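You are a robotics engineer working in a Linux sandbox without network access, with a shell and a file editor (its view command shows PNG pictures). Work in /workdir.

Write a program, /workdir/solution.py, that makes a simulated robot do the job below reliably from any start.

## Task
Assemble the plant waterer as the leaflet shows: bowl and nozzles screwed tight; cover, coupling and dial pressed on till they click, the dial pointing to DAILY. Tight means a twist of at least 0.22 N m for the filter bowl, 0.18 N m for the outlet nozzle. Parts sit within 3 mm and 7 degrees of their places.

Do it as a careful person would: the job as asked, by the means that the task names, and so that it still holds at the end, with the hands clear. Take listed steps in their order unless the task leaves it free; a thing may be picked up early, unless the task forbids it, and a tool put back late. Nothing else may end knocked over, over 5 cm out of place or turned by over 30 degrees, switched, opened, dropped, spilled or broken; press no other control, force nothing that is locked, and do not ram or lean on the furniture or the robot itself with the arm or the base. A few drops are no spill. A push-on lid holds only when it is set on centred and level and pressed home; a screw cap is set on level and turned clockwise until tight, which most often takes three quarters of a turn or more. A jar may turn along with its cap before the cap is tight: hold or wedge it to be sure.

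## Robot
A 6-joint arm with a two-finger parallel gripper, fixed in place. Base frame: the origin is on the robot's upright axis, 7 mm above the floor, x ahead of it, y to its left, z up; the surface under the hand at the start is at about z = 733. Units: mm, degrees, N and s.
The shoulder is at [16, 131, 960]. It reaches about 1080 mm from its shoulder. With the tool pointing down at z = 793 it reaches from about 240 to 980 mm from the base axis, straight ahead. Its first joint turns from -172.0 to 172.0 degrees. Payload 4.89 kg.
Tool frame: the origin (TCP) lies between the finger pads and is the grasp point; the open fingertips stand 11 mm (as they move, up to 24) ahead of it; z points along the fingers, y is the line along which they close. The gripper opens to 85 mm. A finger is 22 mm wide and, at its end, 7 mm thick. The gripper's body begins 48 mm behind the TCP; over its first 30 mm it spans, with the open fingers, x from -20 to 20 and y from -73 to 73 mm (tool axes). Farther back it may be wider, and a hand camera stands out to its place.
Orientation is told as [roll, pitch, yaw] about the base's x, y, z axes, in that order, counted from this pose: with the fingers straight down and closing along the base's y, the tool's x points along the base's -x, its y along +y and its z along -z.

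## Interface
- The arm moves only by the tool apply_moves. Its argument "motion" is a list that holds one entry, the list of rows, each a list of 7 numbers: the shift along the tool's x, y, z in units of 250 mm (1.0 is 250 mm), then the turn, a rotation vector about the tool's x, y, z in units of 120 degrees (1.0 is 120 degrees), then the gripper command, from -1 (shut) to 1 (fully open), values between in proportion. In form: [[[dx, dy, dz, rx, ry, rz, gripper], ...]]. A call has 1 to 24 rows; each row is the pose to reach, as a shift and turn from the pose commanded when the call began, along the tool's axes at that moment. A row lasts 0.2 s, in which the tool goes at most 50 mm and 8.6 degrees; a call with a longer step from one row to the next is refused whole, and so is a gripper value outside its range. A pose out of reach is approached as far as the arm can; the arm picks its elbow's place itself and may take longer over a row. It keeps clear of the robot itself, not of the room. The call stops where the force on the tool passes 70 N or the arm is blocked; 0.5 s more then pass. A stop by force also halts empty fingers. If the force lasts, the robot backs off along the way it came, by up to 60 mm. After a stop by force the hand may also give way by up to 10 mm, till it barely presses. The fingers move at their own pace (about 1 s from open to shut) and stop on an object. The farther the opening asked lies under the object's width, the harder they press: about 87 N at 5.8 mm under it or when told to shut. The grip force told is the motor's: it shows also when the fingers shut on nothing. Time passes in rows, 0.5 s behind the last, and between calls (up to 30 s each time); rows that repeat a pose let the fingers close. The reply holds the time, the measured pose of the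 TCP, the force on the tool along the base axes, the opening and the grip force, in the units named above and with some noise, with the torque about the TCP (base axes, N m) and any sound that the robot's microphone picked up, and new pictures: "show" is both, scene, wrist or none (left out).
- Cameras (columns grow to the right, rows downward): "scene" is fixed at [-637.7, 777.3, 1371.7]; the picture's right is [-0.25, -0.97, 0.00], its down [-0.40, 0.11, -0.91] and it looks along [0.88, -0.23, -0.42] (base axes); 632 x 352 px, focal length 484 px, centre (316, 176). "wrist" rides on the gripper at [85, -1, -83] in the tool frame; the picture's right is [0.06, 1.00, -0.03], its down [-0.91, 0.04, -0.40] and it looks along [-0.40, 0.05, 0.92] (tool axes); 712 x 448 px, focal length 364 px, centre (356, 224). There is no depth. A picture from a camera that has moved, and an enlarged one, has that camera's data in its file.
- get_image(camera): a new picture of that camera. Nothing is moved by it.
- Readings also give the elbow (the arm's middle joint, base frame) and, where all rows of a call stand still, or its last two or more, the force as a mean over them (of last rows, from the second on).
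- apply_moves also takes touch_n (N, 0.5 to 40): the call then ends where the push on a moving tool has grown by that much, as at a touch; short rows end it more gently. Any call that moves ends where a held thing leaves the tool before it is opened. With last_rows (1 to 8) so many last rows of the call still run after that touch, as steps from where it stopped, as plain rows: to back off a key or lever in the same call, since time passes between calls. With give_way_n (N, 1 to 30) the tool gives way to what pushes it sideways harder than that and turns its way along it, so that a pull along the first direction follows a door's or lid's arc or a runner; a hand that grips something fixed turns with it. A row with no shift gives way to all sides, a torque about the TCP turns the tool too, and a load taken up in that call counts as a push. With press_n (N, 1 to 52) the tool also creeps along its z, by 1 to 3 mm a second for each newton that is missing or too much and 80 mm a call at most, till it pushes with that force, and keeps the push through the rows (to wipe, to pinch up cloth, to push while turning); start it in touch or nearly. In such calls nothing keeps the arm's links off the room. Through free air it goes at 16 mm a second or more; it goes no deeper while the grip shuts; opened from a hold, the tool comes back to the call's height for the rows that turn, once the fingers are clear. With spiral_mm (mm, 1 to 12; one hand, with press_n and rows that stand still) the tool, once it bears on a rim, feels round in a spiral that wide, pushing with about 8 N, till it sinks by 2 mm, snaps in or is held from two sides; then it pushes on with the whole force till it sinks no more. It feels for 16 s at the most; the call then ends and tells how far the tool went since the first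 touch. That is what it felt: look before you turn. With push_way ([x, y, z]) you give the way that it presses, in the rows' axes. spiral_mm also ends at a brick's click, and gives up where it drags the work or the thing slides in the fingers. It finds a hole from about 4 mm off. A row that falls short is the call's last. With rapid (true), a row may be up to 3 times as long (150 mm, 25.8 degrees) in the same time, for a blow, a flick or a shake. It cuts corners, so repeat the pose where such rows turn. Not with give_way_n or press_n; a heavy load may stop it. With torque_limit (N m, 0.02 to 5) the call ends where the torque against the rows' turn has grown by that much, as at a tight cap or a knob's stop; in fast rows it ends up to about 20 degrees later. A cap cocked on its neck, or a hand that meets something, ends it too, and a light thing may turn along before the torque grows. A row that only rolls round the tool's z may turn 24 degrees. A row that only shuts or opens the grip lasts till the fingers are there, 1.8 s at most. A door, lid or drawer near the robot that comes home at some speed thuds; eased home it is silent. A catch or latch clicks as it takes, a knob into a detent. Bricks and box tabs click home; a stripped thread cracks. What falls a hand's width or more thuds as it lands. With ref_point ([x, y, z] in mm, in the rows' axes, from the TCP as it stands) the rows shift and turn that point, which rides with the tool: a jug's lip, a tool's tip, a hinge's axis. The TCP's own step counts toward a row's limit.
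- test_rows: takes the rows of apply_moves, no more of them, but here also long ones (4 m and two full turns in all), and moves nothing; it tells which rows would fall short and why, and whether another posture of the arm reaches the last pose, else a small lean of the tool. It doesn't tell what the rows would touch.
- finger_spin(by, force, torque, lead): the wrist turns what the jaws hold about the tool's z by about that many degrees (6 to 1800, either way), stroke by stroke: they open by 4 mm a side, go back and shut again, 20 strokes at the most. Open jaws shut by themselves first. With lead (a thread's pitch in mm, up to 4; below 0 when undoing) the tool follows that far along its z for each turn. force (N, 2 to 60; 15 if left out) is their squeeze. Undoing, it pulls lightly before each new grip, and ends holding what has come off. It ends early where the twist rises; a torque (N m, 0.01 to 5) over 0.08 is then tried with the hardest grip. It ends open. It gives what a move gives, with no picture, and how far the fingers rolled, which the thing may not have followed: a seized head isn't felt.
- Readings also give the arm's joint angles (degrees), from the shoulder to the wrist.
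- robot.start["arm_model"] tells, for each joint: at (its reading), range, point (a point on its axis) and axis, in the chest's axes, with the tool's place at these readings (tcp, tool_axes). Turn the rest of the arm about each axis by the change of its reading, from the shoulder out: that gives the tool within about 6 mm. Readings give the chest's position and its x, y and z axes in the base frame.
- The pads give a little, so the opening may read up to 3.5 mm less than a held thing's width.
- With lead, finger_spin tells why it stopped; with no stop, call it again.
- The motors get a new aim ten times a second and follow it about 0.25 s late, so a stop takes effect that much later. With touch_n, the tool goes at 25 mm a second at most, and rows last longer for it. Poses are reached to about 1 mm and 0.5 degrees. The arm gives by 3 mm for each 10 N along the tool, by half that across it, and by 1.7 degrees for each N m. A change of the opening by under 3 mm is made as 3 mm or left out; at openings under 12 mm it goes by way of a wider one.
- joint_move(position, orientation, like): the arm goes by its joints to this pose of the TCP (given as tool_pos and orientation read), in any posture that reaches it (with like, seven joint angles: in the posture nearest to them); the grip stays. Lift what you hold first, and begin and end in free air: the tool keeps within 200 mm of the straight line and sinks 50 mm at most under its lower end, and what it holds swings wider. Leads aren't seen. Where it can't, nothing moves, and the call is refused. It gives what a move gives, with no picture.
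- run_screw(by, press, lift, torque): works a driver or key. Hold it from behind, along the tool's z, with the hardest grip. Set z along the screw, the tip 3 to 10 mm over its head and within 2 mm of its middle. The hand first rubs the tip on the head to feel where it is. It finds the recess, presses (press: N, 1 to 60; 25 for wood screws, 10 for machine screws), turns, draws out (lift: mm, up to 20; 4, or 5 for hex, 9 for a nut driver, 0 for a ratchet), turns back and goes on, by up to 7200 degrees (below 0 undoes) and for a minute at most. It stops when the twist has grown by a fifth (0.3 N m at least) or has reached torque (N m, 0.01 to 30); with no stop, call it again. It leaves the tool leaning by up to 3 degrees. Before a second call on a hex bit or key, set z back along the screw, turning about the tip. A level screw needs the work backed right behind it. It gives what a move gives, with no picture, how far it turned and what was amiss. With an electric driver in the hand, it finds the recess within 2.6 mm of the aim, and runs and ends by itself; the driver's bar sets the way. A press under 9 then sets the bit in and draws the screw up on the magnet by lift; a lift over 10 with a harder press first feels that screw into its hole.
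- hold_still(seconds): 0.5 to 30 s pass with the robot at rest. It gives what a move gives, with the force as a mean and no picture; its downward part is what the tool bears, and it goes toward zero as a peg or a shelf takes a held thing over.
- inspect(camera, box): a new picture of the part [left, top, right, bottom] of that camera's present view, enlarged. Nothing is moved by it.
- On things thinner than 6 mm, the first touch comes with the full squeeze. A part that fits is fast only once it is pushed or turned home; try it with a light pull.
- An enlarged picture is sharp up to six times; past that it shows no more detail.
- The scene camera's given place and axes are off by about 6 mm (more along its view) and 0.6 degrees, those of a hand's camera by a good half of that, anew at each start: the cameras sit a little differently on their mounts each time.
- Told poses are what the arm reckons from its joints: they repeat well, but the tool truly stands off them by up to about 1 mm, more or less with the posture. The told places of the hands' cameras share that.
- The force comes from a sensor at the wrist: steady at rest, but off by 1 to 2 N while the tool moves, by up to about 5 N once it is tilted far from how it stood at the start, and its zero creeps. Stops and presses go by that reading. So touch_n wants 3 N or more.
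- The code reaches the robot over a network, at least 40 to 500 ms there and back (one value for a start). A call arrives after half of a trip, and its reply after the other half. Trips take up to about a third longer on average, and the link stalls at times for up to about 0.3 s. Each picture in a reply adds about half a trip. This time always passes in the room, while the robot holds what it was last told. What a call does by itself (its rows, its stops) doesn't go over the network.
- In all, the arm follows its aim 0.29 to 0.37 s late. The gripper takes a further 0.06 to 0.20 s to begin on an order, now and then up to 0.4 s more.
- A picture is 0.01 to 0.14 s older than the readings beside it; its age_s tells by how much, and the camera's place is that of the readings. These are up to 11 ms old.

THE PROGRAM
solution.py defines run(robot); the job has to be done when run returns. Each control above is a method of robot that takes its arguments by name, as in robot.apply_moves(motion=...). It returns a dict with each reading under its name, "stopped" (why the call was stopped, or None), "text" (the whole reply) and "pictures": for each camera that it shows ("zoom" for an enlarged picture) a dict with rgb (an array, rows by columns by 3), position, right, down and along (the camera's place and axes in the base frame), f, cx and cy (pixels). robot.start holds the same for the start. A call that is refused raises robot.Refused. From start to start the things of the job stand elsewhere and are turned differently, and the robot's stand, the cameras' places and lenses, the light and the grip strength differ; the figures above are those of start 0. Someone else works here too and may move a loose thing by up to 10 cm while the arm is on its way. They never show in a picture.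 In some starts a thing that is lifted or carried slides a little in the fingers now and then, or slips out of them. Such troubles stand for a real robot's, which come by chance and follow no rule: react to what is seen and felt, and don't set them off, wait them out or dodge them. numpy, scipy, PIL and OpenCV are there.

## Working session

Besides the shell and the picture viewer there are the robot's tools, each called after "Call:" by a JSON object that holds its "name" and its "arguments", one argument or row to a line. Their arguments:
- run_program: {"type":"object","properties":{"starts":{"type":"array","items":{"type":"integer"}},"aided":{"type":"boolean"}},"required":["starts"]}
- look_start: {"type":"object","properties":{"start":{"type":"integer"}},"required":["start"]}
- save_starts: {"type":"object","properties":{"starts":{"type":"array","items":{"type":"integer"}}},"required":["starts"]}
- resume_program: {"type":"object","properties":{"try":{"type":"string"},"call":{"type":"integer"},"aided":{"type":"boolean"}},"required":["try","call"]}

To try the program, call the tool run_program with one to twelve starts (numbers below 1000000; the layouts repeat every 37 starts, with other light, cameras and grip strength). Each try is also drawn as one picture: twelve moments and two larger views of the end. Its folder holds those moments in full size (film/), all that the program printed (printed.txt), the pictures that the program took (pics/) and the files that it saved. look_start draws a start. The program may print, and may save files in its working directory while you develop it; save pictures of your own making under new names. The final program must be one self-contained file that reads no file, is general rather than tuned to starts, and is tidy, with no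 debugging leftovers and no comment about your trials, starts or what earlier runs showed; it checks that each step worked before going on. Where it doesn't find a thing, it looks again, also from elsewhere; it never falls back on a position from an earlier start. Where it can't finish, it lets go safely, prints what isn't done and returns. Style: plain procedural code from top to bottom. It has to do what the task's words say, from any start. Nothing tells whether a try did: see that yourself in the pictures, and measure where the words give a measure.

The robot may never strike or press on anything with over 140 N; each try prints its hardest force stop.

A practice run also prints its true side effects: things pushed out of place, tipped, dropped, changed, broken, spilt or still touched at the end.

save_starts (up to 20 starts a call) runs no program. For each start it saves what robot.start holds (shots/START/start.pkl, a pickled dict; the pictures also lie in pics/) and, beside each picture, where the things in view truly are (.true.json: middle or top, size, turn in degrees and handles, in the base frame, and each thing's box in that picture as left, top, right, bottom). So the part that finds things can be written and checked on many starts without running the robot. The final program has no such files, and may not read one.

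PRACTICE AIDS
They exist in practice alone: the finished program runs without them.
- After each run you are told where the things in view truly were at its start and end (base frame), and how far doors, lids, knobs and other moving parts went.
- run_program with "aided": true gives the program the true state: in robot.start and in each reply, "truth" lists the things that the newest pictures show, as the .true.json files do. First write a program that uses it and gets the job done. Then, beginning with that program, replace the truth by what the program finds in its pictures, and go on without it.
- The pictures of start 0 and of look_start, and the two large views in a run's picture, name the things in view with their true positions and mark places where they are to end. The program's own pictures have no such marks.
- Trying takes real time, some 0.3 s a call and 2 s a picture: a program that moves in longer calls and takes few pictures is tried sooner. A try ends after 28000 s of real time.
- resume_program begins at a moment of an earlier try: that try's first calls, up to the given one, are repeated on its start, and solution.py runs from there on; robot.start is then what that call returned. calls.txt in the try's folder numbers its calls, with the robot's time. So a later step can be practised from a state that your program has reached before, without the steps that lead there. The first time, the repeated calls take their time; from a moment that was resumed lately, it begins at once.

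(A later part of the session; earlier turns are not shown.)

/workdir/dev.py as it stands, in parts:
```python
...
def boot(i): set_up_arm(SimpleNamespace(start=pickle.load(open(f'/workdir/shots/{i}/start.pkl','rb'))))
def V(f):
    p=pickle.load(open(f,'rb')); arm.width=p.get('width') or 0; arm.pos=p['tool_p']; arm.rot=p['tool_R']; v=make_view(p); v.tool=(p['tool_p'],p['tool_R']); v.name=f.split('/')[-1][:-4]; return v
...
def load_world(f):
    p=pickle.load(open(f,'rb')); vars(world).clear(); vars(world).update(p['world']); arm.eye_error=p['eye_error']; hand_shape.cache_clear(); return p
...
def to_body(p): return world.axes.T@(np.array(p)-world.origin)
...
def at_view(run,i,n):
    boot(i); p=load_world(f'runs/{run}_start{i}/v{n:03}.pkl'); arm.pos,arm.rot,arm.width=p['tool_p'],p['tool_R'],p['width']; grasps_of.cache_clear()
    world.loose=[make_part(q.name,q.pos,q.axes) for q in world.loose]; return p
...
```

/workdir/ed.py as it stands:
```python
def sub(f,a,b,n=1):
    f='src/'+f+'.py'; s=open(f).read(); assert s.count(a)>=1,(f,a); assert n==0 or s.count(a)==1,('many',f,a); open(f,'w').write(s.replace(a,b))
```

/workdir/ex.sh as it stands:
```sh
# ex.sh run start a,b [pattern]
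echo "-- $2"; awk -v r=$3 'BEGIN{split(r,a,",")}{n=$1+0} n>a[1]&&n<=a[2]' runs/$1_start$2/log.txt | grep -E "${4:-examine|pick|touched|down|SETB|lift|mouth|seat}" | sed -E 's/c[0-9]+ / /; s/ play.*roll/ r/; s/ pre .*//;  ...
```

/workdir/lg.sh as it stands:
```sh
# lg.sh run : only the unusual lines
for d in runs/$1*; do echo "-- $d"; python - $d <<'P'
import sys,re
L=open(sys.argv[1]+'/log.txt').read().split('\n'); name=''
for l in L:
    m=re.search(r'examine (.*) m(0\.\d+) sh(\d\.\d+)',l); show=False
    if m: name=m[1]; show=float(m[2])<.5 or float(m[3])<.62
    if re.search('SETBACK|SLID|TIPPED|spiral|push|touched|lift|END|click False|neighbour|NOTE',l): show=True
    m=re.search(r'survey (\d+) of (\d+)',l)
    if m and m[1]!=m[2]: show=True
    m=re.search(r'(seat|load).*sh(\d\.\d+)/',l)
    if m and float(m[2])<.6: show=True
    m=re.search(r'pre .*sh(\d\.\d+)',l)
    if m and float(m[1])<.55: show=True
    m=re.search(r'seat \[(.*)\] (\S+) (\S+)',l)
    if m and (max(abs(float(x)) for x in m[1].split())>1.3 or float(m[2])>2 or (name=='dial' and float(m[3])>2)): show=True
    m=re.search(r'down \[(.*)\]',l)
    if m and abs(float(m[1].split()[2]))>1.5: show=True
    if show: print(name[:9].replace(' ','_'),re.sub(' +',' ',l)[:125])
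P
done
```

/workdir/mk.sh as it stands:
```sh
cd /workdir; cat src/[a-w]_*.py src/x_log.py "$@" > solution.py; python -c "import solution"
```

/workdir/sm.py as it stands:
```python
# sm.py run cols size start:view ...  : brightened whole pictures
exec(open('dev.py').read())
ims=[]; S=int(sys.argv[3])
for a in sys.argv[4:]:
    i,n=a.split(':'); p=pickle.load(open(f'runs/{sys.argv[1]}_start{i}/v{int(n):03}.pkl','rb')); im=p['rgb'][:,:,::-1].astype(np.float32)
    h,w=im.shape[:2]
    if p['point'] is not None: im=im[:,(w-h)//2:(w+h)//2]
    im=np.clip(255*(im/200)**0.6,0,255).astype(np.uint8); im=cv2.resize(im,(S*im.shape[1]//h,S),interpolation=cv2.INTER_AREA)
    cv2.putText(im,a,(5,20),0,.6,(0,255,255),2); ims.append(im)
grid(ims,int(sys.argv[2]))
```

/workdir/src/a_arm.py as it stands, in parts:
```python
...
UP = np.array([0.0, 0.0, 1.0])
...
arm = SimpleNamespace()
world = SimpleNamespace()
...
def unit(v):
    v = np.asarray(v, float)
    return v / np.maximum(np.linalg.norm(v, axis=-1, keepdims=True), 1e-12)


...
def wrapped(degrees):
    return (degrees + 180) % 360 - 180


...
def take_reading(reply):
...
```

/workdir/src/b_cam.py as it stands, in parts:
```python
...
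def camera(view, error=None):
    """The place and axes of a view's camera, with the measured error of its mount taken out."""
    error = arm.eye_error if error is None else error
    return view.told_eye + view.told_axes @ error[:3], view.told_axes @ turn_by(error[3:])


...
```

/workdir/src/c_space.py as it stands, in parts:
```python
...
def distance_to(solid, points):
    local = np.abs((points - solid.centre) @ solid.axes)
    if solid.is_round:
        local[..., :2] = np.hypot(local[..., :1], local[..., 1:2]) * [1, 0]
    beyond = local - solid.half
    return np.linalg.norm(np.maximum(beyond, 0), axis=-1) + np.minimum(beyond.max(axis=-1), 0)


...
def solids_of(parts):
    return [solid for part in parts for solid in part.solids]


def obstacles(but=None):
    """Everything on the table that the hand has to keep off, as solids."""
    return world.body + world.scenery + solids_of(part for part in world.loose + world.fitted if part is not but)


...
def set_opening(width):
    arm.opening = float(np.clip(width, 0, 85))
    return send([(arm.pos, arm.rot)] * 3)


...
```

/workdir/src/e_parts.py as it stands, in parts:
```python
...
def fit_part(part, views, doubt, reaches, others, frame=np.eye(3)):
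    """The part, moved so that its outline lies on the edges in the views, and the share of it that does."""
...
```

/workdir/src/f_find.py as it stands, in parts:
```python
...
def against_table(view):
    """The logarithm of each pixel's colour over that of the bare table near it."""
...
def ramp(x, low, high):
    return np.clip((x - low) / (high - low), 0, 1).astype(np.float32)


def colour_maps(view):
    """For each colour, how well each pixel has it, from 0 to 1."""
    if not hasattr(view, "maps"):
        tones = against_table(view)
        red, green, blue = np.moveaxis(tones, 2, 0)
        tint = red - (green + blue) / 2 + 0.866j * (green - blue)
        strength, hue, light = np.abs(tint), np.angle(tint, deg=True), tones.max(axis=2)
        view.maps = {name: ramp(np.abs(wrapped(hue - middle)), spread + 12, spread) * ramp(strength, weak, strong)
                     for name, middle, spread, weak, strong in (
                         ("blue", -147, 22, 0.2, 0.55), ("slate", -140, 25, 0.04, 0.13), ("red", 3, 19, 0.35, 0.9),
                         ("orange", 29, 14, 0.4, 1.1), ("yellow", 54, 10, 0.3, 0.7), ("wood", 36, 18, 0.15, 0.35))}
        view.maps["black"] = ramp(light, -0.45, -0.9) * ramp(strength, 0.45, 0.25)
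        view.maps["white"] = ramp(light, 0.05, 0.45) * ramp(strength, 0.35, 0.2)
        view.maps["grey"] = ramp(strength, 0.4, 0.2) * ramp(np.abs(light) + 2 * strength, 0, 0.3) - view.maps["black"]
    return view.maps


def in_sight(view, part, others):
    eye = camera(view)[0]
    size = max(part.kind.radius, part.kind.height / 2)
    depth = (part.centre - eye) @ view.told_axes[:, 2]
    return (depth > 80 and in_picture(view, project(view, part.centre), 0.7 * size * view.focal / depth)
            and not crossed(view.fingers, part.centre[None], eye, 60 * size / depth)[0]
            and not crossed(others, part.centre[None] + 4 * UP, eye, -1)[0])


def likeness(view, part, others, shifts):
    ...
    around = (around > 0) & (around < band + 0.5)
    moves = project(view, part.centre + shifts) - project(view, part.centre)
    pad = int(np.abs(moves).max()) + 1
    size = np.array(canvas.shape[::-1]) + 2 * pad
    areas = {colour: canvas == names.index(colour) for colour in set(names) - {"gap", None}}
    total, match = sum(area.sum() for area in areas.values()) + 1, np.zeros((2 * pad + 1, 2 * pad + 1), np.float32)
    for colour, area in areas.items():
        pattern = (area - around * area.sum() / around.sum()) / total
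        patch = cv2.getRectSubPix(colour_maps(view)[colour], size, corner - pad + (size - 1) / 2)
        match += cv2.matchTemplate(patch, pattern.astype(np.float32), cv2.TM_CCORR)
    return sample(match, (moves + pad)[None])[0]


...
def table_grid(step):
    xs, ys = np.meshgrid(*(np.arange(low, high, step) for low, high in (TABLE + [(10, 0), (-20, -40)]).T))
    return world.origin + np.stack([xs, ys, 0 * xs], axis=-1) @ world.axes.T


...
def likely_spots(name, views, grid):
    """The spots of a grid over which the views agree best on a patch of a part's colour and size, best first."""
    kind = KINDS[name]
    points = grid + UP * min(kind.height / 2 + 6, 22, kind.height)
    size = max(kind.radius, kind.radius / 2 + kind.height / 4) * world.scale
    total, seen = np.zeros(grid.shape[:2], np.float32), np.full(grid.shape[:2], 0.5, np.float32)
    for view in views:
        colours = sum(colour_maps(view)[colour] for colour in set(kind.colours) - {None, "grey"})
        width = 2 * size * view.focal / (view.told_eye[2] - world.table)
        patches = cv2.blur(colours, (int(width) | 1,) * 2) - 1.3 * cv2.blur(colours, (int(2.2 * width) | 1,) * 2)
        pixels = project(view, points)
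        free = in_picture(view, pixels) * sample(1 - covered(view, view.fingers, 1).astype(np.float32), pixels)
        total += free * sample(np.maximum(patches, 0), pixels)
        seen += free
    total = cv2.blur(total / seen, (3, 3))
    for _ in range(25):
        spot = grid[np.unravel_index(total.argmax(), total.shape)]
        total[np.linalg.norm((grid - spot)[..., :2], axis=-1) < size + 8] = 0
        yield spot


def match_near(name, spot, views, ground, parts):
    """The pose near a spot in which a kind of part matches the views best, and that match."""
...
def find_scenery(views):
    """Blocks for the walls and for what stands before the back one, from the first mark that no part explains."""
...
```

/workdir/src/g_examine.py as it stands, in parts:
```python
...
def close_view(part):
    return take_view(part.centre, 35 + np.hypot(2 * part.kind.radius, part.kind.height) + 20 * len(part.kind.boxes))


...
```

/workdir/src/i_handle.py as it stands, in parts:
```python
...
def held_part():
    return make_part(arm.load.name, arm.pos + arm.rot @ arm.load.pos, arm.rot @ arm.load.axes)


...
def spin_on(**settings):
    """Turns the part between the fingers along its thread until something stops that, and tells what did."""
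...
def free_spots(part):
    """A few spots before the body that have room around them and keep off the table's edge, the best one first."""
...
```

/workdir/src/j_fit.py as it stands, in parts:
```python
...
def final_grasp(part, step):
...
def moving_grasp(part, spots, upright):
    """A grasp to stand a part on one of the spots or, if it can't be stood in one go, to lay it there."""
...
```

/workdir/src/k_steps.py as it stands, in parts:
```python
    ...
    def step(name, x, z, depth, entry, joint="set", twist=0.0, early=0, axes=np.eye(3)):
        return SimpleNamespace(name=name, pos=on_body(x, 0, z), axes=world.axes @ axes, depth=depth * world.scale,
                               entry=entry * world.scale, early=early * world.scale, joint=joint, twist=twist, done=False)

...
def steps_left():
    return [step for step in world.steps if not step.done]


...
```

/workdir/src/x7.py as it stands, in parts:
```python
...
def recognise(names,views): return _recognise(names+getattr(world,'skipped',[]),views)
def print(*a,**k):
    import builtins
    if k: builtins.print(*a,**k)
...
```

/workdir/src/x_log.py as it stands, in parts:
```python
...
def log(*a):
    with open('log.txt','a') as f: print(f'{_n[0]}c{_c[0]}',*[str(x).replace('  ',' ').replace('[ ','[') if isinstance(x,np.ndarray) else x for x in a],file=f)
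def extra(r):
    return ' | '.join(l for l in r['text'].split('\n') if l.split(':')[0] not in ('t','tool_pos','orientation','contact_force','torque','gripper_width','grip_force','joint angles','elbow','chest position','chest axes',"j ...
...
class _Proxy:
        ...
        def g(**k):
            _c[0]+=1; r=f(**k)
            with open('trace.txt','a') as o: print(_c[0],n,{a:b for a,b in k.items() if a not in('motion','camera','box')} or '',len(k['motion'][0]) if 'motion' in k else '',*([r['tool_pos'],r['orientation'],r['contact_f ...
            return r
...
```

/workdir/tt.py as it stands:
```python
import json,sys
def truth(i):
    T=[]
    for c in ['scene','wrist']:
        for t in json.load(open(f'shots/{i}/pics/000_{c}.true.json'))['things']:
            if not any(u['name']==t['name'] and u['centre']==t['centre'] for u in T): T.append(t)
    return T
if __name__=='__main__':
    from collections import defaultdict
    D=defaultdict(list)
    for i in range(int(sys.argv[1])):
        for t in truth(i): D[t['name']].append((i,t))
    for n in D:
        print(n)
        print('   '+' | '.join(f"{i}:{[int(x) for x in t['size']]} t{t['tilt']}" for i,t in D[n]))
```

View /workdir/v/a.png

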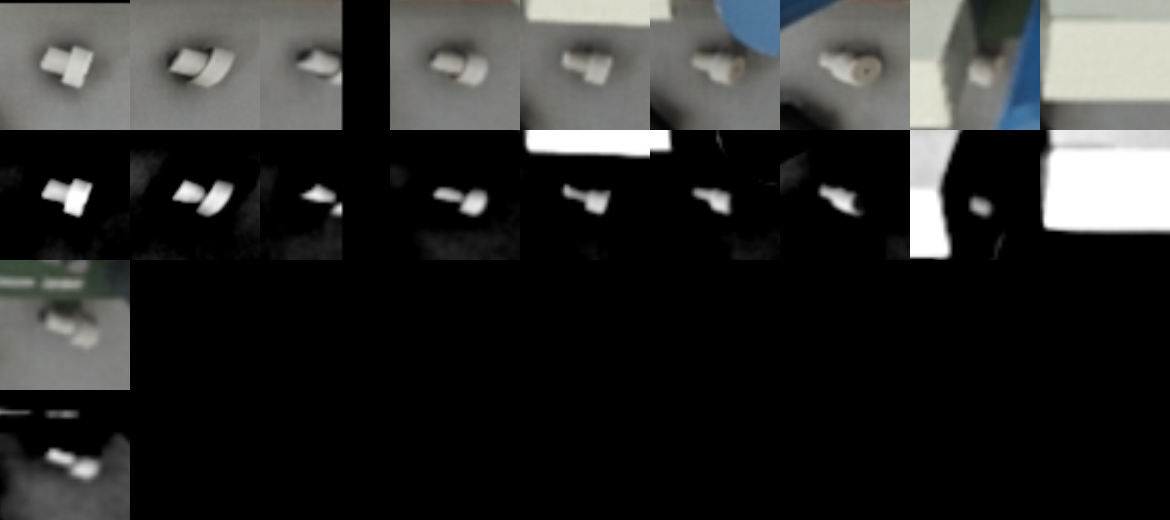

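```bash
cd /workdir && python - <<'E'
from ed import sub
sub('f_find','if distance_to(solid, spot) < 70]','if distance_to(solid, spot + 60 * UP) < 95]')
sub('f_find','''def likely_spots(''','''def supports(parts):
    """The solids on which a part can come to rest: the body, with its bowl and cover, and a rack among these parts."""
    return (world.body + solids_of(part for part in world.fitted if part.name in ("bowl", "cover"))
            + solids_of(part for part in parts if part.name == "rack"))


def likely_spots(''')
sub('f_find','table_grid(4), world.body, [], []','table_grid(4), supports([]), [], []')
sub('f_find','ground = ground + solids_of(racks)','ground = supports(racks)')
sub('f_find','else 0.36','else 0.27')
sub('g_examine','''    ground = world.body + solids_of(other for other in others if other.name == "rack")
    found, match = match_near(part.name, part.centre, wide, ground,
''','''    found, match = match_near(part.name, part.centre, wide, supports(others),
''')
sub('d_body','(56, 70), scale)','(56, 70), scale, "green")')
E
cat > /tmp/b.py <<'E'
exec(open('/workdir/dev.py').read())
for i,n in ((5,495),(8,346),(11,524)):
    p=at_view('027',i,n)
    vs=[V(f'runs/027_start{i}/v{k:03}.pkl') for k in range(n-14,n+1)]
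    t=time.time(); r=recognise([s.name for s in steps_left()],vs)
    print([(q.name,round(float(getattr(q,'match',0)),2),*to_body(q.centre).round().astype(int).tolist()) for q in r],round(time.time()-t))
    world.loose=r
    if i==8:
        part=[q for q in r if 'red' in q.name][0]; print(part.axes[:,2]); g=final_grasp(part,steps_left()[0]) or moving_grasp(part,free_spots(part),True); print(g and g[0].info)
E
OMP_NUM_THREADS=1 python /tmp/b.py; sh ex.sh 027 11 502,530 "." 110
```

```text
[('rack', 0.0, -286, 68, 12), ('coupling', 0.62, -217, 185, 14), ('nozzle', 0.81, -140, 177, 12), ('nozzle', 0.75, -14, 171, 12), ('nozzle', 0.66, 31, 114, 12), ('nozzle', 0.56, 243, 61, 12), ('dial', 0.76, 150, 105, 9), ('white dripper', 0.33, -10, 84, 7)] 21
[('rack', 0.0, -234, 100, 13), ('coupling', 0.74, 108, -84, 14), ('nozzle', 0.62, 0, 79, 12), ('nozzle', 0.61, 322, -132, 12), ('nozzle', 0.59, -125, -154, 12), ('nozzle', 0.56, 314, -38, 12), ('dial', 0.76, 232, 210, 8), ('red dripper', 0.68, -66, -3, 113), ('white dripper', 0.62, -118, -53, 10), ('yellow dripper', 0.68, 41, -110, 10)] 24
[0. 0. 1.]
lean0 hold5 w14 play4 c9.0+0.0+1.5 roll0
[('rack', 0.0, -345, 69, 12), ('coupling', 0.67, 27, 254, 14), ('nozzle', 0.58, 124, 283, 12), ('dial', 0.77, 300, -96, 8), ('red dripper', 0.28, 154, -26, 42)] 20
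-- 11
503 pick lean120 hold7 w24 r20
503 grip w0.2 f51 err [-0.1 -0.3 -0.5] F [2.6 1.1 0.5] s0.1
503 NOTE drop nozzle at [49 137 159]
503 arm was stopped on its way: left the tool (made)
505 seat [2.5 -1.7 -0.3] 0.0 0.0 sh0.16/0.16
507 seat [0.8 0.7 1.0] 0.0 0.1 sh0.40/0.40
509 seat [0.1 -0.4 -0.2] 0.0 0.0 sh0.82/0.82
524 leaflet 46 -115 265 277 0.043
524 survey 4 of 5
524 red is not to be seen
526 seat [-2.3 0.6 5.9] 0.0 0.0 sh0.37/0.46
528 seat [0.2 -0.5 -0.2] 0.0 0.1 sh0.84/0.84
```

```bash
cd /workdir && python - <<'E'
from ed import sub
sub('k_steps','''    for _ in range(3):
        reply = take_reading(arm.robot.finger_spin(by=900, force=20, torque=1.5 * step.twist, lead=2))
        log('  spin',held_part().pos-step.pos,repr(reply['stopped']),extra(reply)) #DEV
        if "torque asked for" in (reply["stopped"] or ""):
            return True
    return False
''','''    return "torque asked for" in spin_on(by=900, force=20, torque=1.5 * step.twist, lead=2)
''')
E
sh ex.sh 027 5 190,295 "examine|pick|touched|down|SETB|lift|mouth|NOTE|survey|neigh" 110; sh ex.sh 027 8 228,246 "." 120;  sh ex.sh 027 8 36,66 "." 120
```

```text
-- 5
195 survey 13 of 15
195 screen is not to be seen
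212 survey 13 of 15
212 screen is not to be seen
212 NOTE FAILED screen
216 battery m0.74 sh0.96 [0.3 -0.0 -0.5] z 5.3 tilt 180
217 pick lean120 hold6 w14 r0
217 battery is not where it was
234 survey 13 of 14
238 battery m0.74 sh0.95 [0.6 0.3 -0.3] z 5.0 tilt 180
239 pick lean120 hold6 w14 r0
239 battery is not where it was
256 survey 13 of 14
260 battery m0.74 sh0.96 [0.3 -0.2 0.1] z 5.2 tilt 180
261 pick lean120 hold6 w14 r-0
261 battery is not where it was
278 survey 13 of 14
282 battery m0.75 sh0.96 [0.6 0.1 -0.0] z 5.1 tilt 180
283 pick lean120 hold6 w14 r-0
284 down [0.3 0.4 1.4]
288 battery m0.79 sh0.80 [1.9 -1.0 -2.0] z -0.8 tilt 90
289 pick lean60 hold11 w14 r-0
290 battery was stopped over its place
290 NOTE FAILED battery
291 down [0.2 -0.2 -4.8]
295 battery m0.81 sh0.68 [-9.5 3.5 -13.6] z -0.7 tilt 90
-- 8
231 leaflet 77 -70 385 274 -0.027
231 survey 12 of 12
235 mouth [20.0 5.1 1.7 11.7]
235 cover m0.91 sh0.90 [-0.4 -0.9 0.2] z 0.2 tilt 0
236 pick lean0 hold17 w34 r0
236 grip w-0.3 f51 err [-0.5 -0.1 0.8] F [0.4 0.6 1.2] s0.5
237 load [0.3 0.4 -0.0] [0.1 -0.4 -0.1] sh0.99/0.99 f50 
237 put s0.3 [0.7 0.2 31.4] [0.3 0.5 1.3]
238 spiral [1.1 0.4 31.3] [-0.9 2.4 8.7]
238 spiral [0.7 -0.4 31.3] [-0.3 3.0 7.5]
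239 load [0.2 0.4 0.2] [0.2 -0.3 -0.2] sh1.00/1.00 f50 
239 put s0.2 [0.2 0.3 31.4] [-0.1 1.1 1.8]
240 spiral [0.6 0.1 31.4] [0.3 2.6 9.4]
240 spiral [0.3 -0.9 31.2] [1.8 1.8 7.5]
241 load [0.4 0.1 -0.2] [0.2 -0.2 -0.4] sh1.00/1.00 f50 
241 put s0.2 [-0.1 0.0 31.3] [0.1 1.4 2.1]
242 spiral [0.5 0.3 31.3] [-1.5 3.0 9.6]
242 spiral [0.6 -1.4 31.3] [2.1 0.4 10.1]
242 cover does not go onto its place
243 load [0.5 0.2 -0.1] [0.2 -0.1 -0.4] sh0.96/0.96 f50 
243 down [0.3 0.1 0.7]
245 seat [0.0 -0.2 -0.1] 5.9 4.1 sh0.40/0.40
-- 8
37 pick lean0 hold9 w28 r0
37 grip w-7.4 f7 err [-0.1 0.1 1.3] F [-0.2 0.7 1.0] s0.2
37 NOTE drop seal at [-141 77 87]
37 arm was stopped on its way: left the tool (made)
39 seat [0.2 0.1 0.8] 0.0 0.0 sh0.20/0.20
54 leaflet 91 -60 390 274 -0.029
54 survey 17 of 17
58 seal m0.64 sh0.86 [-1.0 -0.6 1.1] z -0.3 tilt 23
59 pick lean10 hold6 w28 r0
59 grip w-3.4 f3 err [1.7 -0.1 3.2] F [-3.2 0.4 5.6] s0.7
60 centre [0.1 -0.1 0.3] 43.05424567419735
61 centre [-0.3 0.3 0.5] 43.05424567419735
62 seal [0.5 -0.3 1.3] 25.8 s0.4
62 seal [-0.4 -0.1 0.5] 35.4 s0.1
62 seal [0.3 0.4 -0.4] 35.4 s0.3
64 seat [0.2 0.4 0.7] 0.0 0.0 sh0.16/0.16
64 seal is not at its place
66 seat [-0.3 0.0 1.1] 0.0 0.0 sh0.15/0.15
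```

```bash
cd /workdir && grep -E "^(217|239|261|283)c.*pick" runs/027_start5/log.txt; grep -E "^(5[6-9]|6[0-4])c" runs/027_start6/log.txt | cut -c1-140; python sm.py 027 4 290 5:217 5:239 8:58 8:59 8:60 6:58 6:59 6:60
```

```text
217c684 pick lean120 hold6 w14 play4 c8.9+3.6+0.6 roll0 pre [1.4 3.0 0.0] sh0.95
239c743 pick lean120 hold6 w14 play4 c8.9+3.9+0.6 roll0 pre [1.4 2.3 0.0] sh0.85
261c804 pick lean120 hold6 w14 play4 c8.9+3.7+0.6 roll-0 pre [2.9 1.9 0.0] sh0.95
283c866 pick lean120 hold6 w14 play4 c8.9+3.8+0.6 roll-0 pre [2.1 1.1 0.0] sh0.70
58c147 examine seal m0.81 sh0.95 [1.0 0.3 0.0] z 16.9 tilt 0
59c152 pick lean0 hold3 w29 play10 c13.0+4.4+0.0 roll0 pre [-0.0 0.1 -0.0] sh0.87
59c157   grip w-0.7 f3 err [-0.3 -0.8 5.1] F [-0.8 0.2 7.7] s0.6
60c176   centre [-0.4 -0.1 0.4] 42.855692221794854
61c185   centre [-0.2 -0.1 0.5] 42.855692221794854
62c191   seal [-0.1 0.2 1.1] 26.2 s0.2
62c195   seal [0.3 0.6 0.2] 35.9 s0.2
62c199   seal [0.0 -0.3 0.7] 35.9 s0.3
64c206   seat [0.4 -0.1 8.0] 0.0 0.0 sh0.15/0.23
64c206 SETBACK the seal is not at its place
```

View /workdir/v/a.png

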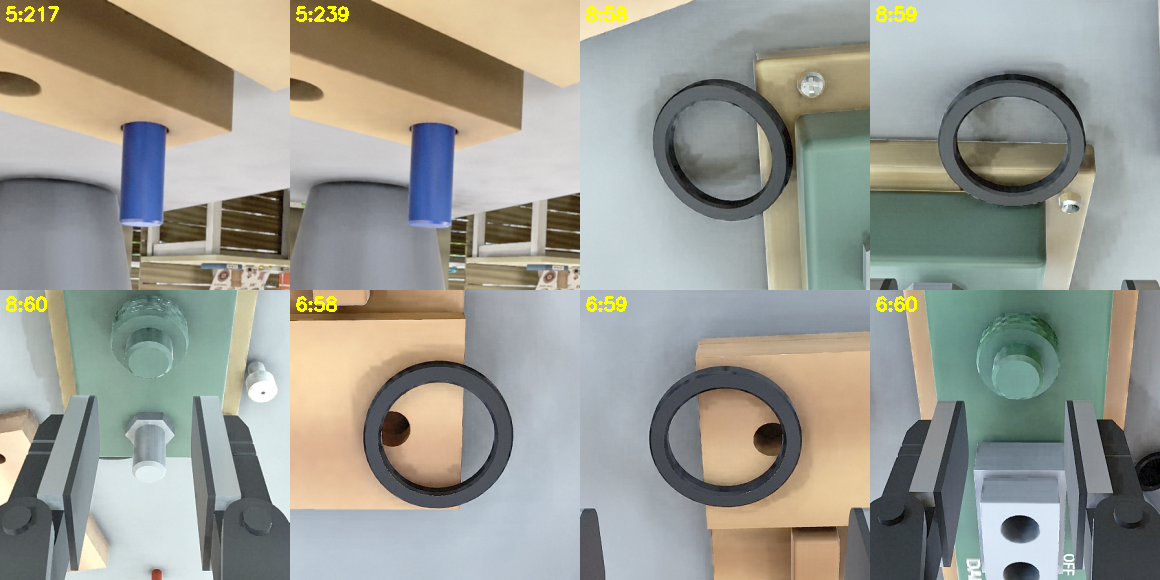

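```bash
cd /workdir && python - <<'E'
from ed import sub
sub('i_handle','''    """Squashes the seal till it pushes back and tells whether it does."""
    for narrower in (2, 6, 10, 15):
        set_opening(width - narrower)
        if arm.grip > 2.8:
            return True
    return False
''','''    """Squashes the seal till it pushes back and tells whether it does. Fingertips that drag add to the grip force."""
    for narrower in (2, 6, 10, 15):
        set_opening(width - narrower)
        if arm.grip > max(2.8, arm.force[2]):
            break
    return arm.grip > 2.8
''')
sub('i_handle','''    seen, share = fit_part(part, [close_view(part)], (3, 3, 0.01, 0.01, 0.01, 3), (3, 2, 1, 0.6), obstacles(but=part))
''','''    view = close_view(part)
    seen, share = fit_part(part, [view], (3, 3, 0.01, 0.01, 0.01, 3), (3, 2, 1, 0.6), obstacles(but=part))
''')
sub('i_handle','if share < 0.3 or np.linalg.norm(seen.centre - part.centre) > 2.5:','if share < 0.3 or seen_apart(part, seen, view) > 2.2:')
sub('i_handle','''def pick(part''','''def seen_apart(part, other, view):
    """How far apart two poses of a part are. The distance along the line of sight is unsure and counts less."""
    shift, ray = other.centre - part.centre, unit(part.centre - camera(view)[0])
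    return np.linalg.norm(shift - 0.65 * ray * (ray @ shift))


def pick(part''')
sub('i_handle','''        shift, ray = seen.centre - part.centre, unit(part.centre - camera(views[0])[0])
        slid = np.linalg.norm(shift - 0.65 * ray * (ray @ shift)) > 1.1
''','''        slid = seen_apart(part, seen, views[0]) > 1.1
''')
sub('i_handle',"arm.rot.T@shift","arm.rot.T@(seen.centre-part.centre)")
E
grep -hE "mouth \[[^]]* [^]]* [^]]* [^]]*\]" runs/02[5-7]*/log.txt | sed -E 's/.*mouth//' | tr -s ' ' | tr '\n' ' '; sh ex.sh 027 8 246,290; python sm.py 027 4 290 8:233 8:235 8:237 8:243
```

```text
 [20.0 11.5 4.4 4.3]  [20.0 10.5 4.7 3.8]  [20.0 0.8 2.4 1.1]  [20.0 -0.6 3.4 -1.1]  [20.0 0.4 3.1 5.6]  [20.0 -6.0 3.3 -2.4]  [20.0 1.3 2.4 48.4]  [36.4 20.0 4.9 2.3]  [42.4 20.0 5.1 3.1]  [39.5 20.0 4.5 3.1]  [33.9 20.0 4.4 2.8]  [42.3 20.0 5.3 2.1]  [35.3 20.0 4.7 2.6]  [35.9 20.0 6.0 2.7]  [41.8 20.0 4.3 2.2]  [42.3 20.0 5.0 2.9]  [37.4 20.0 3.7 1.6]  [37.2 20.0 3.6 2.8]  [39.2 20.0 3.9 2.0]  [44.6 20.0 3.5 3.0]  [37.7 20.0 5.4 2.5]  [43.6 20.0 2.4 3.0]  [38.6 20.0 3.1 3.0]  [41.5 20.0 5.2 3.0]  [35.1 20.0 6.7 2.8]  [35.9 20.0 3.4 2.2]  [38.9 20.0 6.4 2.8]  [35.3 20.0 4.9 2.5]  [44.5 20.0 4.5 2.9]  [40.4 20.0 5.2 2.4]  [37.2 20.0 4.1 2.4]  [36.9 20.0 4.1 2.4]  [42.5 20.0 4.6 3.3]  [41.1 20.0 4.9 2.8]  [45.3 20.0 4.7 2.3]  [42.5 20.0 5.0 2.2]  [36.4 20.0 4.5 2.8]  [39.6 20.0 5.2 2.4]  [39.2 20.0 4.6 3.6]  [38.0 20.0 4.0 3.1]  [35.9 20.0 5.2 2.6]  [39.7 20.0 3.3 2.2]  [39.6 20.0 4.3 2.4]  [35.8 20.0 5.6 3.0]  [41.8 20.0 5.0 2.8]  [38.3 20.0 5.0 2.7]  [42.6 20.0 4.6 2.6]  [36.6 20.0 4.6 2.9]  [38.5 20.0 4.9 2.3]  [35.2 20.0 5.1 2.6]  [43.8 20.0 4.4 2.7]  [20.0 3.2 3.4 0.7]  [20.0 -0.9 2.0 7.0]  [20.0 1.6 4.2 2.6]  [20.0 4.1 1.5 1.4]  [1.8 41.7 -0.3 -6.3]  [47.5 1.1 -0.2 -1.6]  [20.0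 3.7 2.0 5.0]  [20.0 -2.6 3.4 4.1]  [20.0 -0.7 2.1 0.7]  [20.0 4.7 5.4 -2.9]  [62.8 1.5 3.0 -1.6]  [20.0 0.3 3.1 2.5]  [20.0 2.2 6.7 -0.5]  [20.0 -1.0 138.1 1.6]  [19.0 5.1 5.5 2.3]  [20.0 -1.9 4.9 0.8]  [20.0 -3.5 2.4 3.2]  [20.0 5.1 1.7 11.7]  [20.0 29.0 1.6 5.8]  [20.0 0.7 1.0 2.9] -- 8
247 seat [0.3 0.6 0.6] 0.0 0.0 sh0.90/0.90
249 seat [0.4 -0.4 -0.3] 0.0 0.0 sh0.96/0.96
268 mouth [20.0 29.0 1.6 5.8]
268 cover m0.93 sh0.88 [-0.3 -0.3 -1.2] z -0.5 tilt 90
269 pick lean60 hold24 w57 r0
270 down [-0.1 -0.4 0.6]
274 mouth [20.0 0.7 1.0 2.9]
274 cover m0.96 sh0.93 [0.2 0.6 -1.1] z -0.5 tilt 0
275 pick lean0 hold17 w34 r-0
279 seat [-0.0 0.2 0.2] 0.0 0.0 sh0.91/0.91
283 blue m0.83 sh0.97 [-0.7 -1.1 0.1] z 0.1 tilt 0
284 pick lean20 hold7 w14 r0
285 down [0.0 0.5 0.2]
289 blue m0.82 sh0.89 [-0.1 0.1 -0.6] z -0.5 tilt 0
290 pick lean0 hold5 w14 r0
290 arm was stopped on its way: left the tool (made)
```

View /workdir/v/a.png

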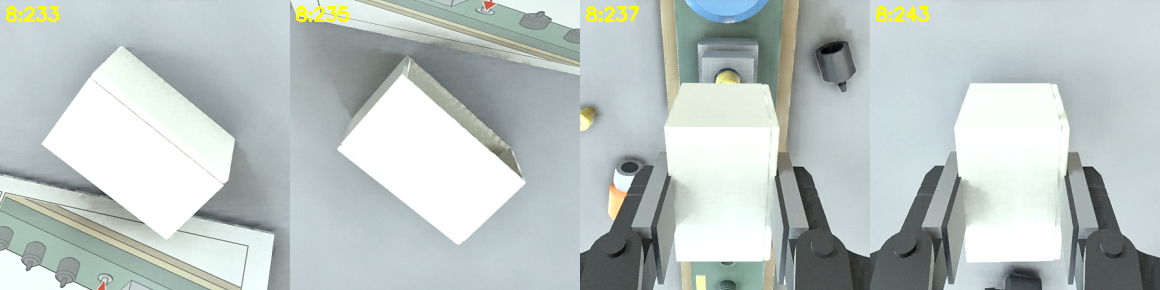

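```bash
cd /workdir && sh mk.sh; df -h /workdir | tail -1; du -sh runs
```

```text
/dev/vda        252G   25G   58G  30% /
23G	runs
```

Call:
{"name": "run_program", "arguments": {
  "starts": [37,38,39,40,41,42,43,44,45,46,47,48]
}}

```text
start 37: the program ran to its end; ended at 2527 s after 844 calls; force stops 0; side effects: none; picture: runs/028_start37/film.png
truly, at the start (base frame, mm): filter seal middle [412.0, 618.0, 754.0], turned -49.0 degrees; filter screen middle [948.0, 225.0, 758.0], turned 31.0 degrees; timer battery middle [293.0, 435.0, 758.0], turned 11.0 degrees; timer battery middle [347.0, 700.0, 764.0], turned -49.0 degrees; blue dripper middle [508.0, 395.0, 743.0], turned -148.0 degrees; red dripper middle [548.0, 693.0, 743.0], turned 65.0 degrees; yellow dripper middle [633.0, 476.0, 743.0], turned -7.0 degrees; white dripper middle [517.0, 778.0, 743.0], turned -15.0 degrees; filter bowl middle [886.0, 282.0, 754.0], turned -28.0 degrees; battery cover middle [788.0, 350.0, 751.0], turned -53.0 degrees; timer dial middle [842.0, 54.0, 742.0], turned 101.0 degrees; hose coupling middle [188.0, 722.0, 748.0], turned 5.0 degrees; outlet nozzle middle [649.0, 542.0, 746.0], turned -61.0 degrees; outlet nozzle middle [917.0, 119.0, 746.0], turned 136.0 degrees; outlet nozzle middle [696.0, 419.0, 746.0], turned -58.0 degrees; outlet nozzle middle [520.0, 269.0, 746.0], turned 114.0 degrees
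truly, at the end (base frame, mm): filter seal middle [489.0, 497.0, 773.0], turned -135.0 degrees; filter bowl middle [489.0, 497.0, 808.0], turned 166.0 degrees; battery cover middle [541.0, 445.0, 806.0], turned 135.0 degrees; timer dial middle [581.0, 405.0, 781.0], turned -45.0 degrees; hose coupling middle [448.0, 539.0, 800.0], turned -156.0 degrees; outlet nozzle middle [617.0, 369.0, 792.0], turned 143.0 degrees; outlet nozzle middle [688.0, 297.0, 792.0], turned 116.0 degrees; outlet nozzle middle [724.0, 261.0, 792.0], turned -36.0 degrees; outlet nozzle middle [652.0, 333.0, 792.0], turned 139.0 degrees; parts block middle [360.0, 633.0, 746.0], turned -49.0 degrees; leaflet middle [825.0, 675.0, 863.0], turned -46.0 degrees
The waterer is assembled.

start 38: the simulator could not run this start; take another

start 39: the program ran to its end; ended at 2419 s after 865 calls; force stops 0; side effects: none; picture: runs/028_start39/film.png
truly, at the start (base frame, mm): filter seal middle [495.0, 675.0, 756.0], turned 84.0 degrees; filter screen middle [669.0, -1.0, 759.0], turned 180.0 degrees; timer battery middle [317.0, 837.0, 760.0], turned -91.0 degrees; timer battery middle [511.0, 778.0, 766.0], turned 40.0 degrees; blue dripper middle [386.0, 496.0, 745.0], turned -146.0 degrees; red dripper middle [397.0, 483.0, 745.0], turned -146.0 degrees; yellow dripper middle [231.0, 496.0, 745.0], turned 160.0 degrees; white dripper middle [576.0, 535.0, 745.0], turned 49.0 degrees; filter bowl middle [450.0, 395.0, 756.0], turned -52.0 degrees; battery cover middle [648.0, 409.0, 753.0], turned 137.0 degrees; timer dial middle [605.0, 456.0, 744.0], turned -153.0 degrees; hose coupling middle [884.0, 67.0, 750.0], turned 66.0 degrees; outlet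 nozzle middle [494.0, 321.0, 748.0], turned 148.0 degrees; outlet nozzle middle [827.0, 358.0, 748.0], turned -171.0 degrees; outlet nozzle middle [601.0, 669.0, 748.0], turned 70.0 degrees; outlet nozzle middle [865.0, 248.0, 748.0], turned 74.0 degrees
truly, at the end (base frame, mm): filter seal middle [433.0, 532.0, 775.0], turned 40.0 degrees; filter bowl middle [433.0, 531.0, 810.0], turned 177.0 degrees; battery cover middle [480.0, 475.0, 808.0], turned -50.0 degrees; timer dial middle [516.0, 431.0, 783.0], turned -50.0 degrees; hose coupling middle [396.0, 577.0, 802.0], turned -155.0 degrees; outlet nozzle middle [646.0, 274.0, 794.0], turned -36.0 degrees; outlet nozzle middle [581.0, 353.0, 794.0], turned 144.0 degrees; outlet nozzle middle [613.0, 314.0, 794.0], turned -42.0 degrees; outlet nozzle middle [548.0, 392.0, 794.0], turned 155.0 degrees; parts block middle [470.0, 723.0, 748.0], turned -96.0 degrees; leaflet middle [819.0, 652.0, 873.0], turned -51.0 degrees
The waterer is assembled.

start 40: the simulator could not run this start; take another

start 41: the simulator could not run this start; take another

start 42: the simulator could not run this start; take another

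start 43: the program ran to its end; ended at 2550 s after 945 calls; force stops 0; side effects: none; picture: runs/028_start43/film.png
truly, at the start (base frame, mm): filter seal middle [197.0, 768.0, 770.0], turned -13.0 degrees; filter screen middle [513.0, 520.0, 773.0], turned -89.0 degrees; timer battery middle [202.0, 536.0, 774.0], turned 106.0 degrees; timer battery middle [98.0, 795.0, 779.0], turned -13.0 degrees; blue dripper middle [285.0, 775.0, 759.0], turned -29.0 degrees; red dripper middle [238.0, 582.0, 759.0], turned 158.0 degrees; yellow dripper middle [438.0, 726.0, 759.0], turned -95.0 degrees; white dripper middle [383.0, 658.0, 759.0], turned -84.0 degrees; filter bowl middle [433.0, 265.0, 770.0], turned 170.0 degrees; battery cover middle [553.0, 192.0, 767.0], turned -118.0 degrees; timer dial middle [622.0, 500.0, 758.0], turned -51.0 degrees; hose coupling middle [286.0, 462.0, 764.0], turned 130.0 degrees; outlet nozzle middle [449.0, 543.0, 762.0], turned 169.0 degrees; outlet nozzle middle [523.0, 690.0, 762.0], turned -95.0 degrees; outlet nozzle middle [634.0, 224.0, 762.0], turned 64.0 degrees; outlet nozzle middle [677.0, 526.0, 762.0], turned 135.0 degrees
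truly, at the end (base frame, mm): filter seal middle [331.0, 561.0, 788.0], turned -161.0 degrees; filter bowl middle [330.0, 560.0, 823.0], turned 159.0 degrees; battery cover middle [380.0, 508.0, 821.0], turned 133.0 degrees; timer dial middle [418.0, 467.0, 797.0], turned -47.0 degrees; hose coupling middle [291.0, 603.0, 815.0], turned 19.0 degrees; outlet nozzle middle [554.0, 321.0, 808.0], turned 85.0 degrees; outlet nozzle middle [486.0, 394.0, 808.0], turned 136.0 degrees; outlet nozzle middle [452.0, 431.0, 808.0], turned -4.0 degrees; outlet nozzle middle [520.0, 358.0, 808.0], turned 39.0 degrees; parts block middle [146.0, 750.0, 762.0], turned -13.0 degrees; leaflet middle [639.0, 797.0, 883.0], turned -45.0 degrees
Setback: the arm was stopped on its way: stopped in row 24: the held thing left the tool; the commanded pose is now the measured one
The waterer is assembled.

start 44: the simulator could not run this start; take another

start 45: the simulator could not run this start; take another

start 46: the simulator could not run this start; take another

start 47: the simulator could not run this start; take another

start 48: the simulator could not run this start; take another
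```

```bash
cd /workdir; ls -d runs/028*; for d in runs/028*; do echo $d $(ls $d | wc -l); done; df -h /workdir /tmp | tail -2; free -g | head -2; sh lg.sh 028
```

```text
runs/028_start37
runs/028_start38
runs/028_start39
runs/028_start40
runs/028_start41
runs/028_start42
runs/028_start43
runs/028_start44
runs/028_start45
runs/028_start46
runs/028_start47
runs/028_start48
runs/028_start37 227
runs/028_start38 36
runs/028_start39 233
runs/028_start40 36
runs/028_start41 41
runs/028_start42 36
runs/028_start43 251
runs/028_start44 36
runs/028_start45 36
runs/028_start46 36
runs/028_start47 36
runs/028_start48 36
/dev/vda        252G   26G   56G  32% /
/dev/vda        252G   26G   56G  32% /
               total        used        free      shared  buff/cache   available
Mem:               3           0           2           0           1           3
-- runs/028_start37
yellow_dr 117c428 load [-0.1 0.2 -1.9] [0.1 -0.8 0.0] sh0.90/0.90 f96 SLID 
coupling 219c844 END wall 2684 cpu 145
-- runs/028_start38
-- runs/028_start39
bowl 61c208 examine bowl m0.73 sh0.57 [0.1 -0.3 0.3] z 0.7 tilt 0
battery 81c288 load [-0.9 -0.6 -0.3] [0.0 -1.3 0.0] sh0.95/0.95 f53 SLID 
battery 82c295 spiral [-0.4 -1.4 0.0] [1.1 0.3 0.4]
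white_dri 139c512 neighbour nozzle 0.4
nozzle 162c607 load [1.3 -0.0 8.8] [0.1 -1.9 0.0] sh0.59/0.95 f68 SLID 
nozzle 199c751 spiral [-0.0 0.4 5.2] [-1.1 -0.3 0.4]
coupling 225c865 END wall 2716 cpu 187
-- runs/028_start40
-- runs/028_start41
-- runs/028_start42
-- runs/028_start43
screen 48c167 load [-1.5 -0.1 -0.6] [-0.0 -0.0 -0.0] sh0.84/0.84 f23 SLID 
bowl 56c209 SETBACK the arm was stopped on its way: stopped in row 24: the held thing left the tool; the commanded pose is now the
bowl 58c216 seat [-0.2 0.7 -0.7] 0.0 0.0 sh0.43/0.43
white_dri 151c562 spiral [0.6 -0.5 0.4] [-0.4 2.4 1.4]
coupling 243c945 END wall 2818 cpu 182
-- runs/028_start44
-- runs/028_start45
-- runs/028_start46
-- runs/028_start47
-- runs/028_start48Traceback (most recent call last):
  File "<stdin>", line 2, in <module>
FileNotFoundError: [Errno 2] No such file or directory: 'runs/028_start38/log.txt'
Traceback (most recent call last):
  File "<stdin>", line 2, in <module>
FileNotFoundError: [Errno 2] No such file or directory: 'runs/028_start40/log.txt'
Traceback (most recent call last):
  File "<stdin>", line 2, in <module>
FileNotFoundError: [Errno 2] No such file or directory: 'runs/028_start42/log.txt'
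Traceback (most recent call last):
  File "<stdin>", line 2, in <module>
FileNotFoundError: [Errno 2] No such file or directory: 'runs/028_start44/log.txt'
Traceback (most recent call last):
  File "<stdin>", line 2, in <module>
FileNotFoundError: [Errno 2] No such file or directory: 'runs/028_start45/log.txt'
Traceback (most recent call last):
  File "<stdin>", line 2, in <module>
FileNotFoundError: [Errno 2] No such file or directory: 'runs/028_start46/log.txt'
Traceback (most recent call last):
  File "<stdin>", line 2, in <module>
FileNotFoundError: [Errno 2] No such file or directory: 'runs/028_start47/log.txt'
Traceback (most recent call last):
  File "<stdin>", line 2, in <module>
FileNotFoundError: [Errno 2] No such file or directory: 'runs/028_start48/log.txt'
```

```bash
cd /workdir && cat > /tmp/b.py <<'E'
import resource
exec(open('/workdir/dev.py').read())
m=lambda: resource.getrusage(resource.RUSAGE_SELF).ru_maxrss//1024
print(m())
boot(1); load_world('runs/028_start38/v032.pkl')
vs=[V(f'runs/028_start38/v{k:03}.pkl') for k in range(18,33)]
print(m()); t=time.time()
world.loose=recognise([s.name for s in steps_left()],vs); print(m(),len(world.loose),time.time()-t,[round(float(getattr(q,'match',0)),2) for q in world.loose])
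find_scenery(vs); print(m())
print({k:(x.dtype,x.nbytes>>10) for k,x in {**vars(vs[0]),**vs[0].maps}.items() if getattr(x,'nbytes',0)>1e4})
E
python /tmp/b.py; cat runs/028_start41/log.txt | cut -c1-100; tail -1 runs/028_start41/trace.txt | cut -c1-200
```

```text
80
138
409 17 12.960059642791748 [0.0, 0.87, 0.59, 0.81, 0.62, 0.74, 0.73, 0.67, 0.66, 0.8, 0.73, 0.7, 0.78, 0.76, 0.59, 0.75, 0.68]
leaflet 85 -10 410 280 0.001
410
{'image': (dtype('float32'), 3738), 'tones': (dtype('float32'), 3738), 'grain': (dtype('float32'), 2492), 'blue': (dtype('float32'), 1246), 'slate': (dtype('float32'), 1246), 'red': (dtype('float32'), 1246), 'orange': (dtype('float32'), 1246), 'yellow': (dtype('float32'), 1246), 'wood': (dtype('float32'), 1246), 'black': (dtype('float32'), 1246), 'white': (dtype('float32'), 1246), 'grey': (dtype('float32'), 1246)}
32c73 leaflet 82 -145 275 280 0.004
32c73 survey 17 of 17
84 inspect  
```

```bash
cd /workdir && python - <<'E'
from ed import sub
s=open('src/f_find.py').read()
a=s.index('def colour_maps'); b=s.index('def in_sight')
s=s[:a]+'''def colour_maps(view):
    """For each colour, how well each pixel has it, from 0 to 255."""
    if not hasattr(view, "maps"):
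        tones = against_table(view)
        red, green, blue = np.moveaxis(tones, 2, 0)
        tint = red - (green + blue) / 2 + 0.866j * (green - blue)
        strength, hue, light = np.abs(tint), np.angle(tint, deg=True), tones.max(axis=2)
        maps = {name: ramp(np.abs(wrapped(hue - middle)), spread + 12, spread) * ramp(strength, weak, strong)
                for name, middle, spread, weak, strong in (
                    ("blue", -147, 22, 0.2, 0.55), ("slate", -140, 25, 0.04, 0.13), ("red", 3, 19, 0.35, 0.9),
                    ("orange", 29, 14, 0.4, 1.1), ("yellow", 54, 10, 0.3, 0.7), ("wood", 36, 18, 0.15, 0.35))}
        maps["black"] = ramp(light, -0.45, -0.9) * ramp(strength, 0.45, 0.25)
        maps["white"] = ramp(light, 0.05, 0.45) * ramp(strength, 0.35, 0.2)
        maps["grey"] = ramp(strength, 0.4, 0.2) * ramp(np.abs(light) + 2 * strength, 0, 0.3) - maps["black"]
        view.maps = {name: np.uint8(255 * np.maximum(shares, 0)) for name, shares in maps.items()}
    return view.maps


'''+s[b:]
open('src/f_find.py','w').write(s)
sub('f_find','''        patch = cv2.getRectSubPix(colour_maps(view)[colour], size, corner - pad + (size - 1) / 2)
        match += cv2.matchTemplate(patch, pattern.astype(np.float32), cv2.TM_CCORR)''','''        patch = cv2.getRectSubPix(colour_maps(view)[colour], size, corner - pad + (size - 1) / 2) / 255
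        match += cv2.matchTemplate(np.float32(patch), np.float32(pattern), cv2.TM_CCORR)''')
sub('f_find','colours = sum(colour_maps(view)[colour] for','colours = sum(np.float32(colour_maps(view)[colour]) for')
E
python /tmp/b.py | head -5; rm -rf runs/028_start{38,40,41,42,44,45,46,47,48}; for r in runs/01[0-9]_* runs/02[0-4]_*; do rm -rf $r/pics; done; du -sh runs
```

```text
80
138
292 17 12.788062810897827 [0.0, 0.87, 0.58, 0.81, 0.62, 0.74, 0.73, 0.67, 0.66, 0.8, 0.73, 0.7, 0.78, 0.76, 0.59, 0.74, 0.68]
leaflet 85 -10 410 280 0.001
294
22G	runs
```

View /workdir/runs/028_start43/film.png

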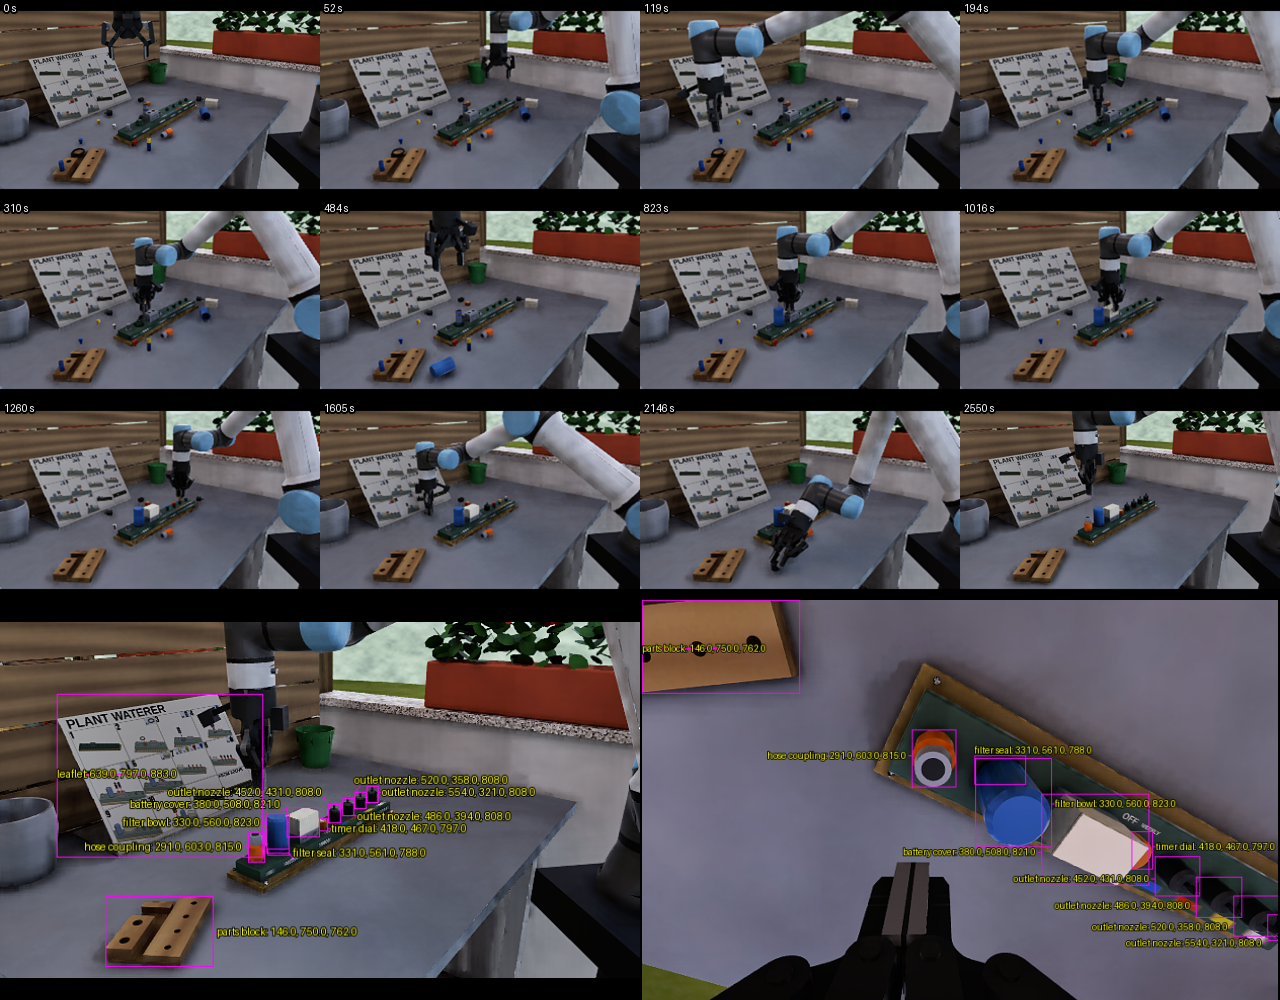

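```bash
cd /workdir && sh mk.sh; sed -i 's/^L=open(sys.argv\[1\]+.\/log.txt.).read()/import os\nif not os.path.exists(sys.argv[1]+"\/log.txt"): sys.exit()\n&/' lg.sh; head -8 lg.sh
```

```text
# lg.sh run : only the unusual lines
for d in runs/$1*; do echo "-- $d"; python - $d <<'P'
import sys,re
import os
if not os.path.exists(sys.argv[1]+"/log.txt"): sys.exit()
L=open(sys.argv[1]+'/log.txt').read().split('\n'); name=''
for l in L:
    m=re.search(r'examine (.*) m(0\.\d+) sh(\d\.\d+)',l); show=False
```

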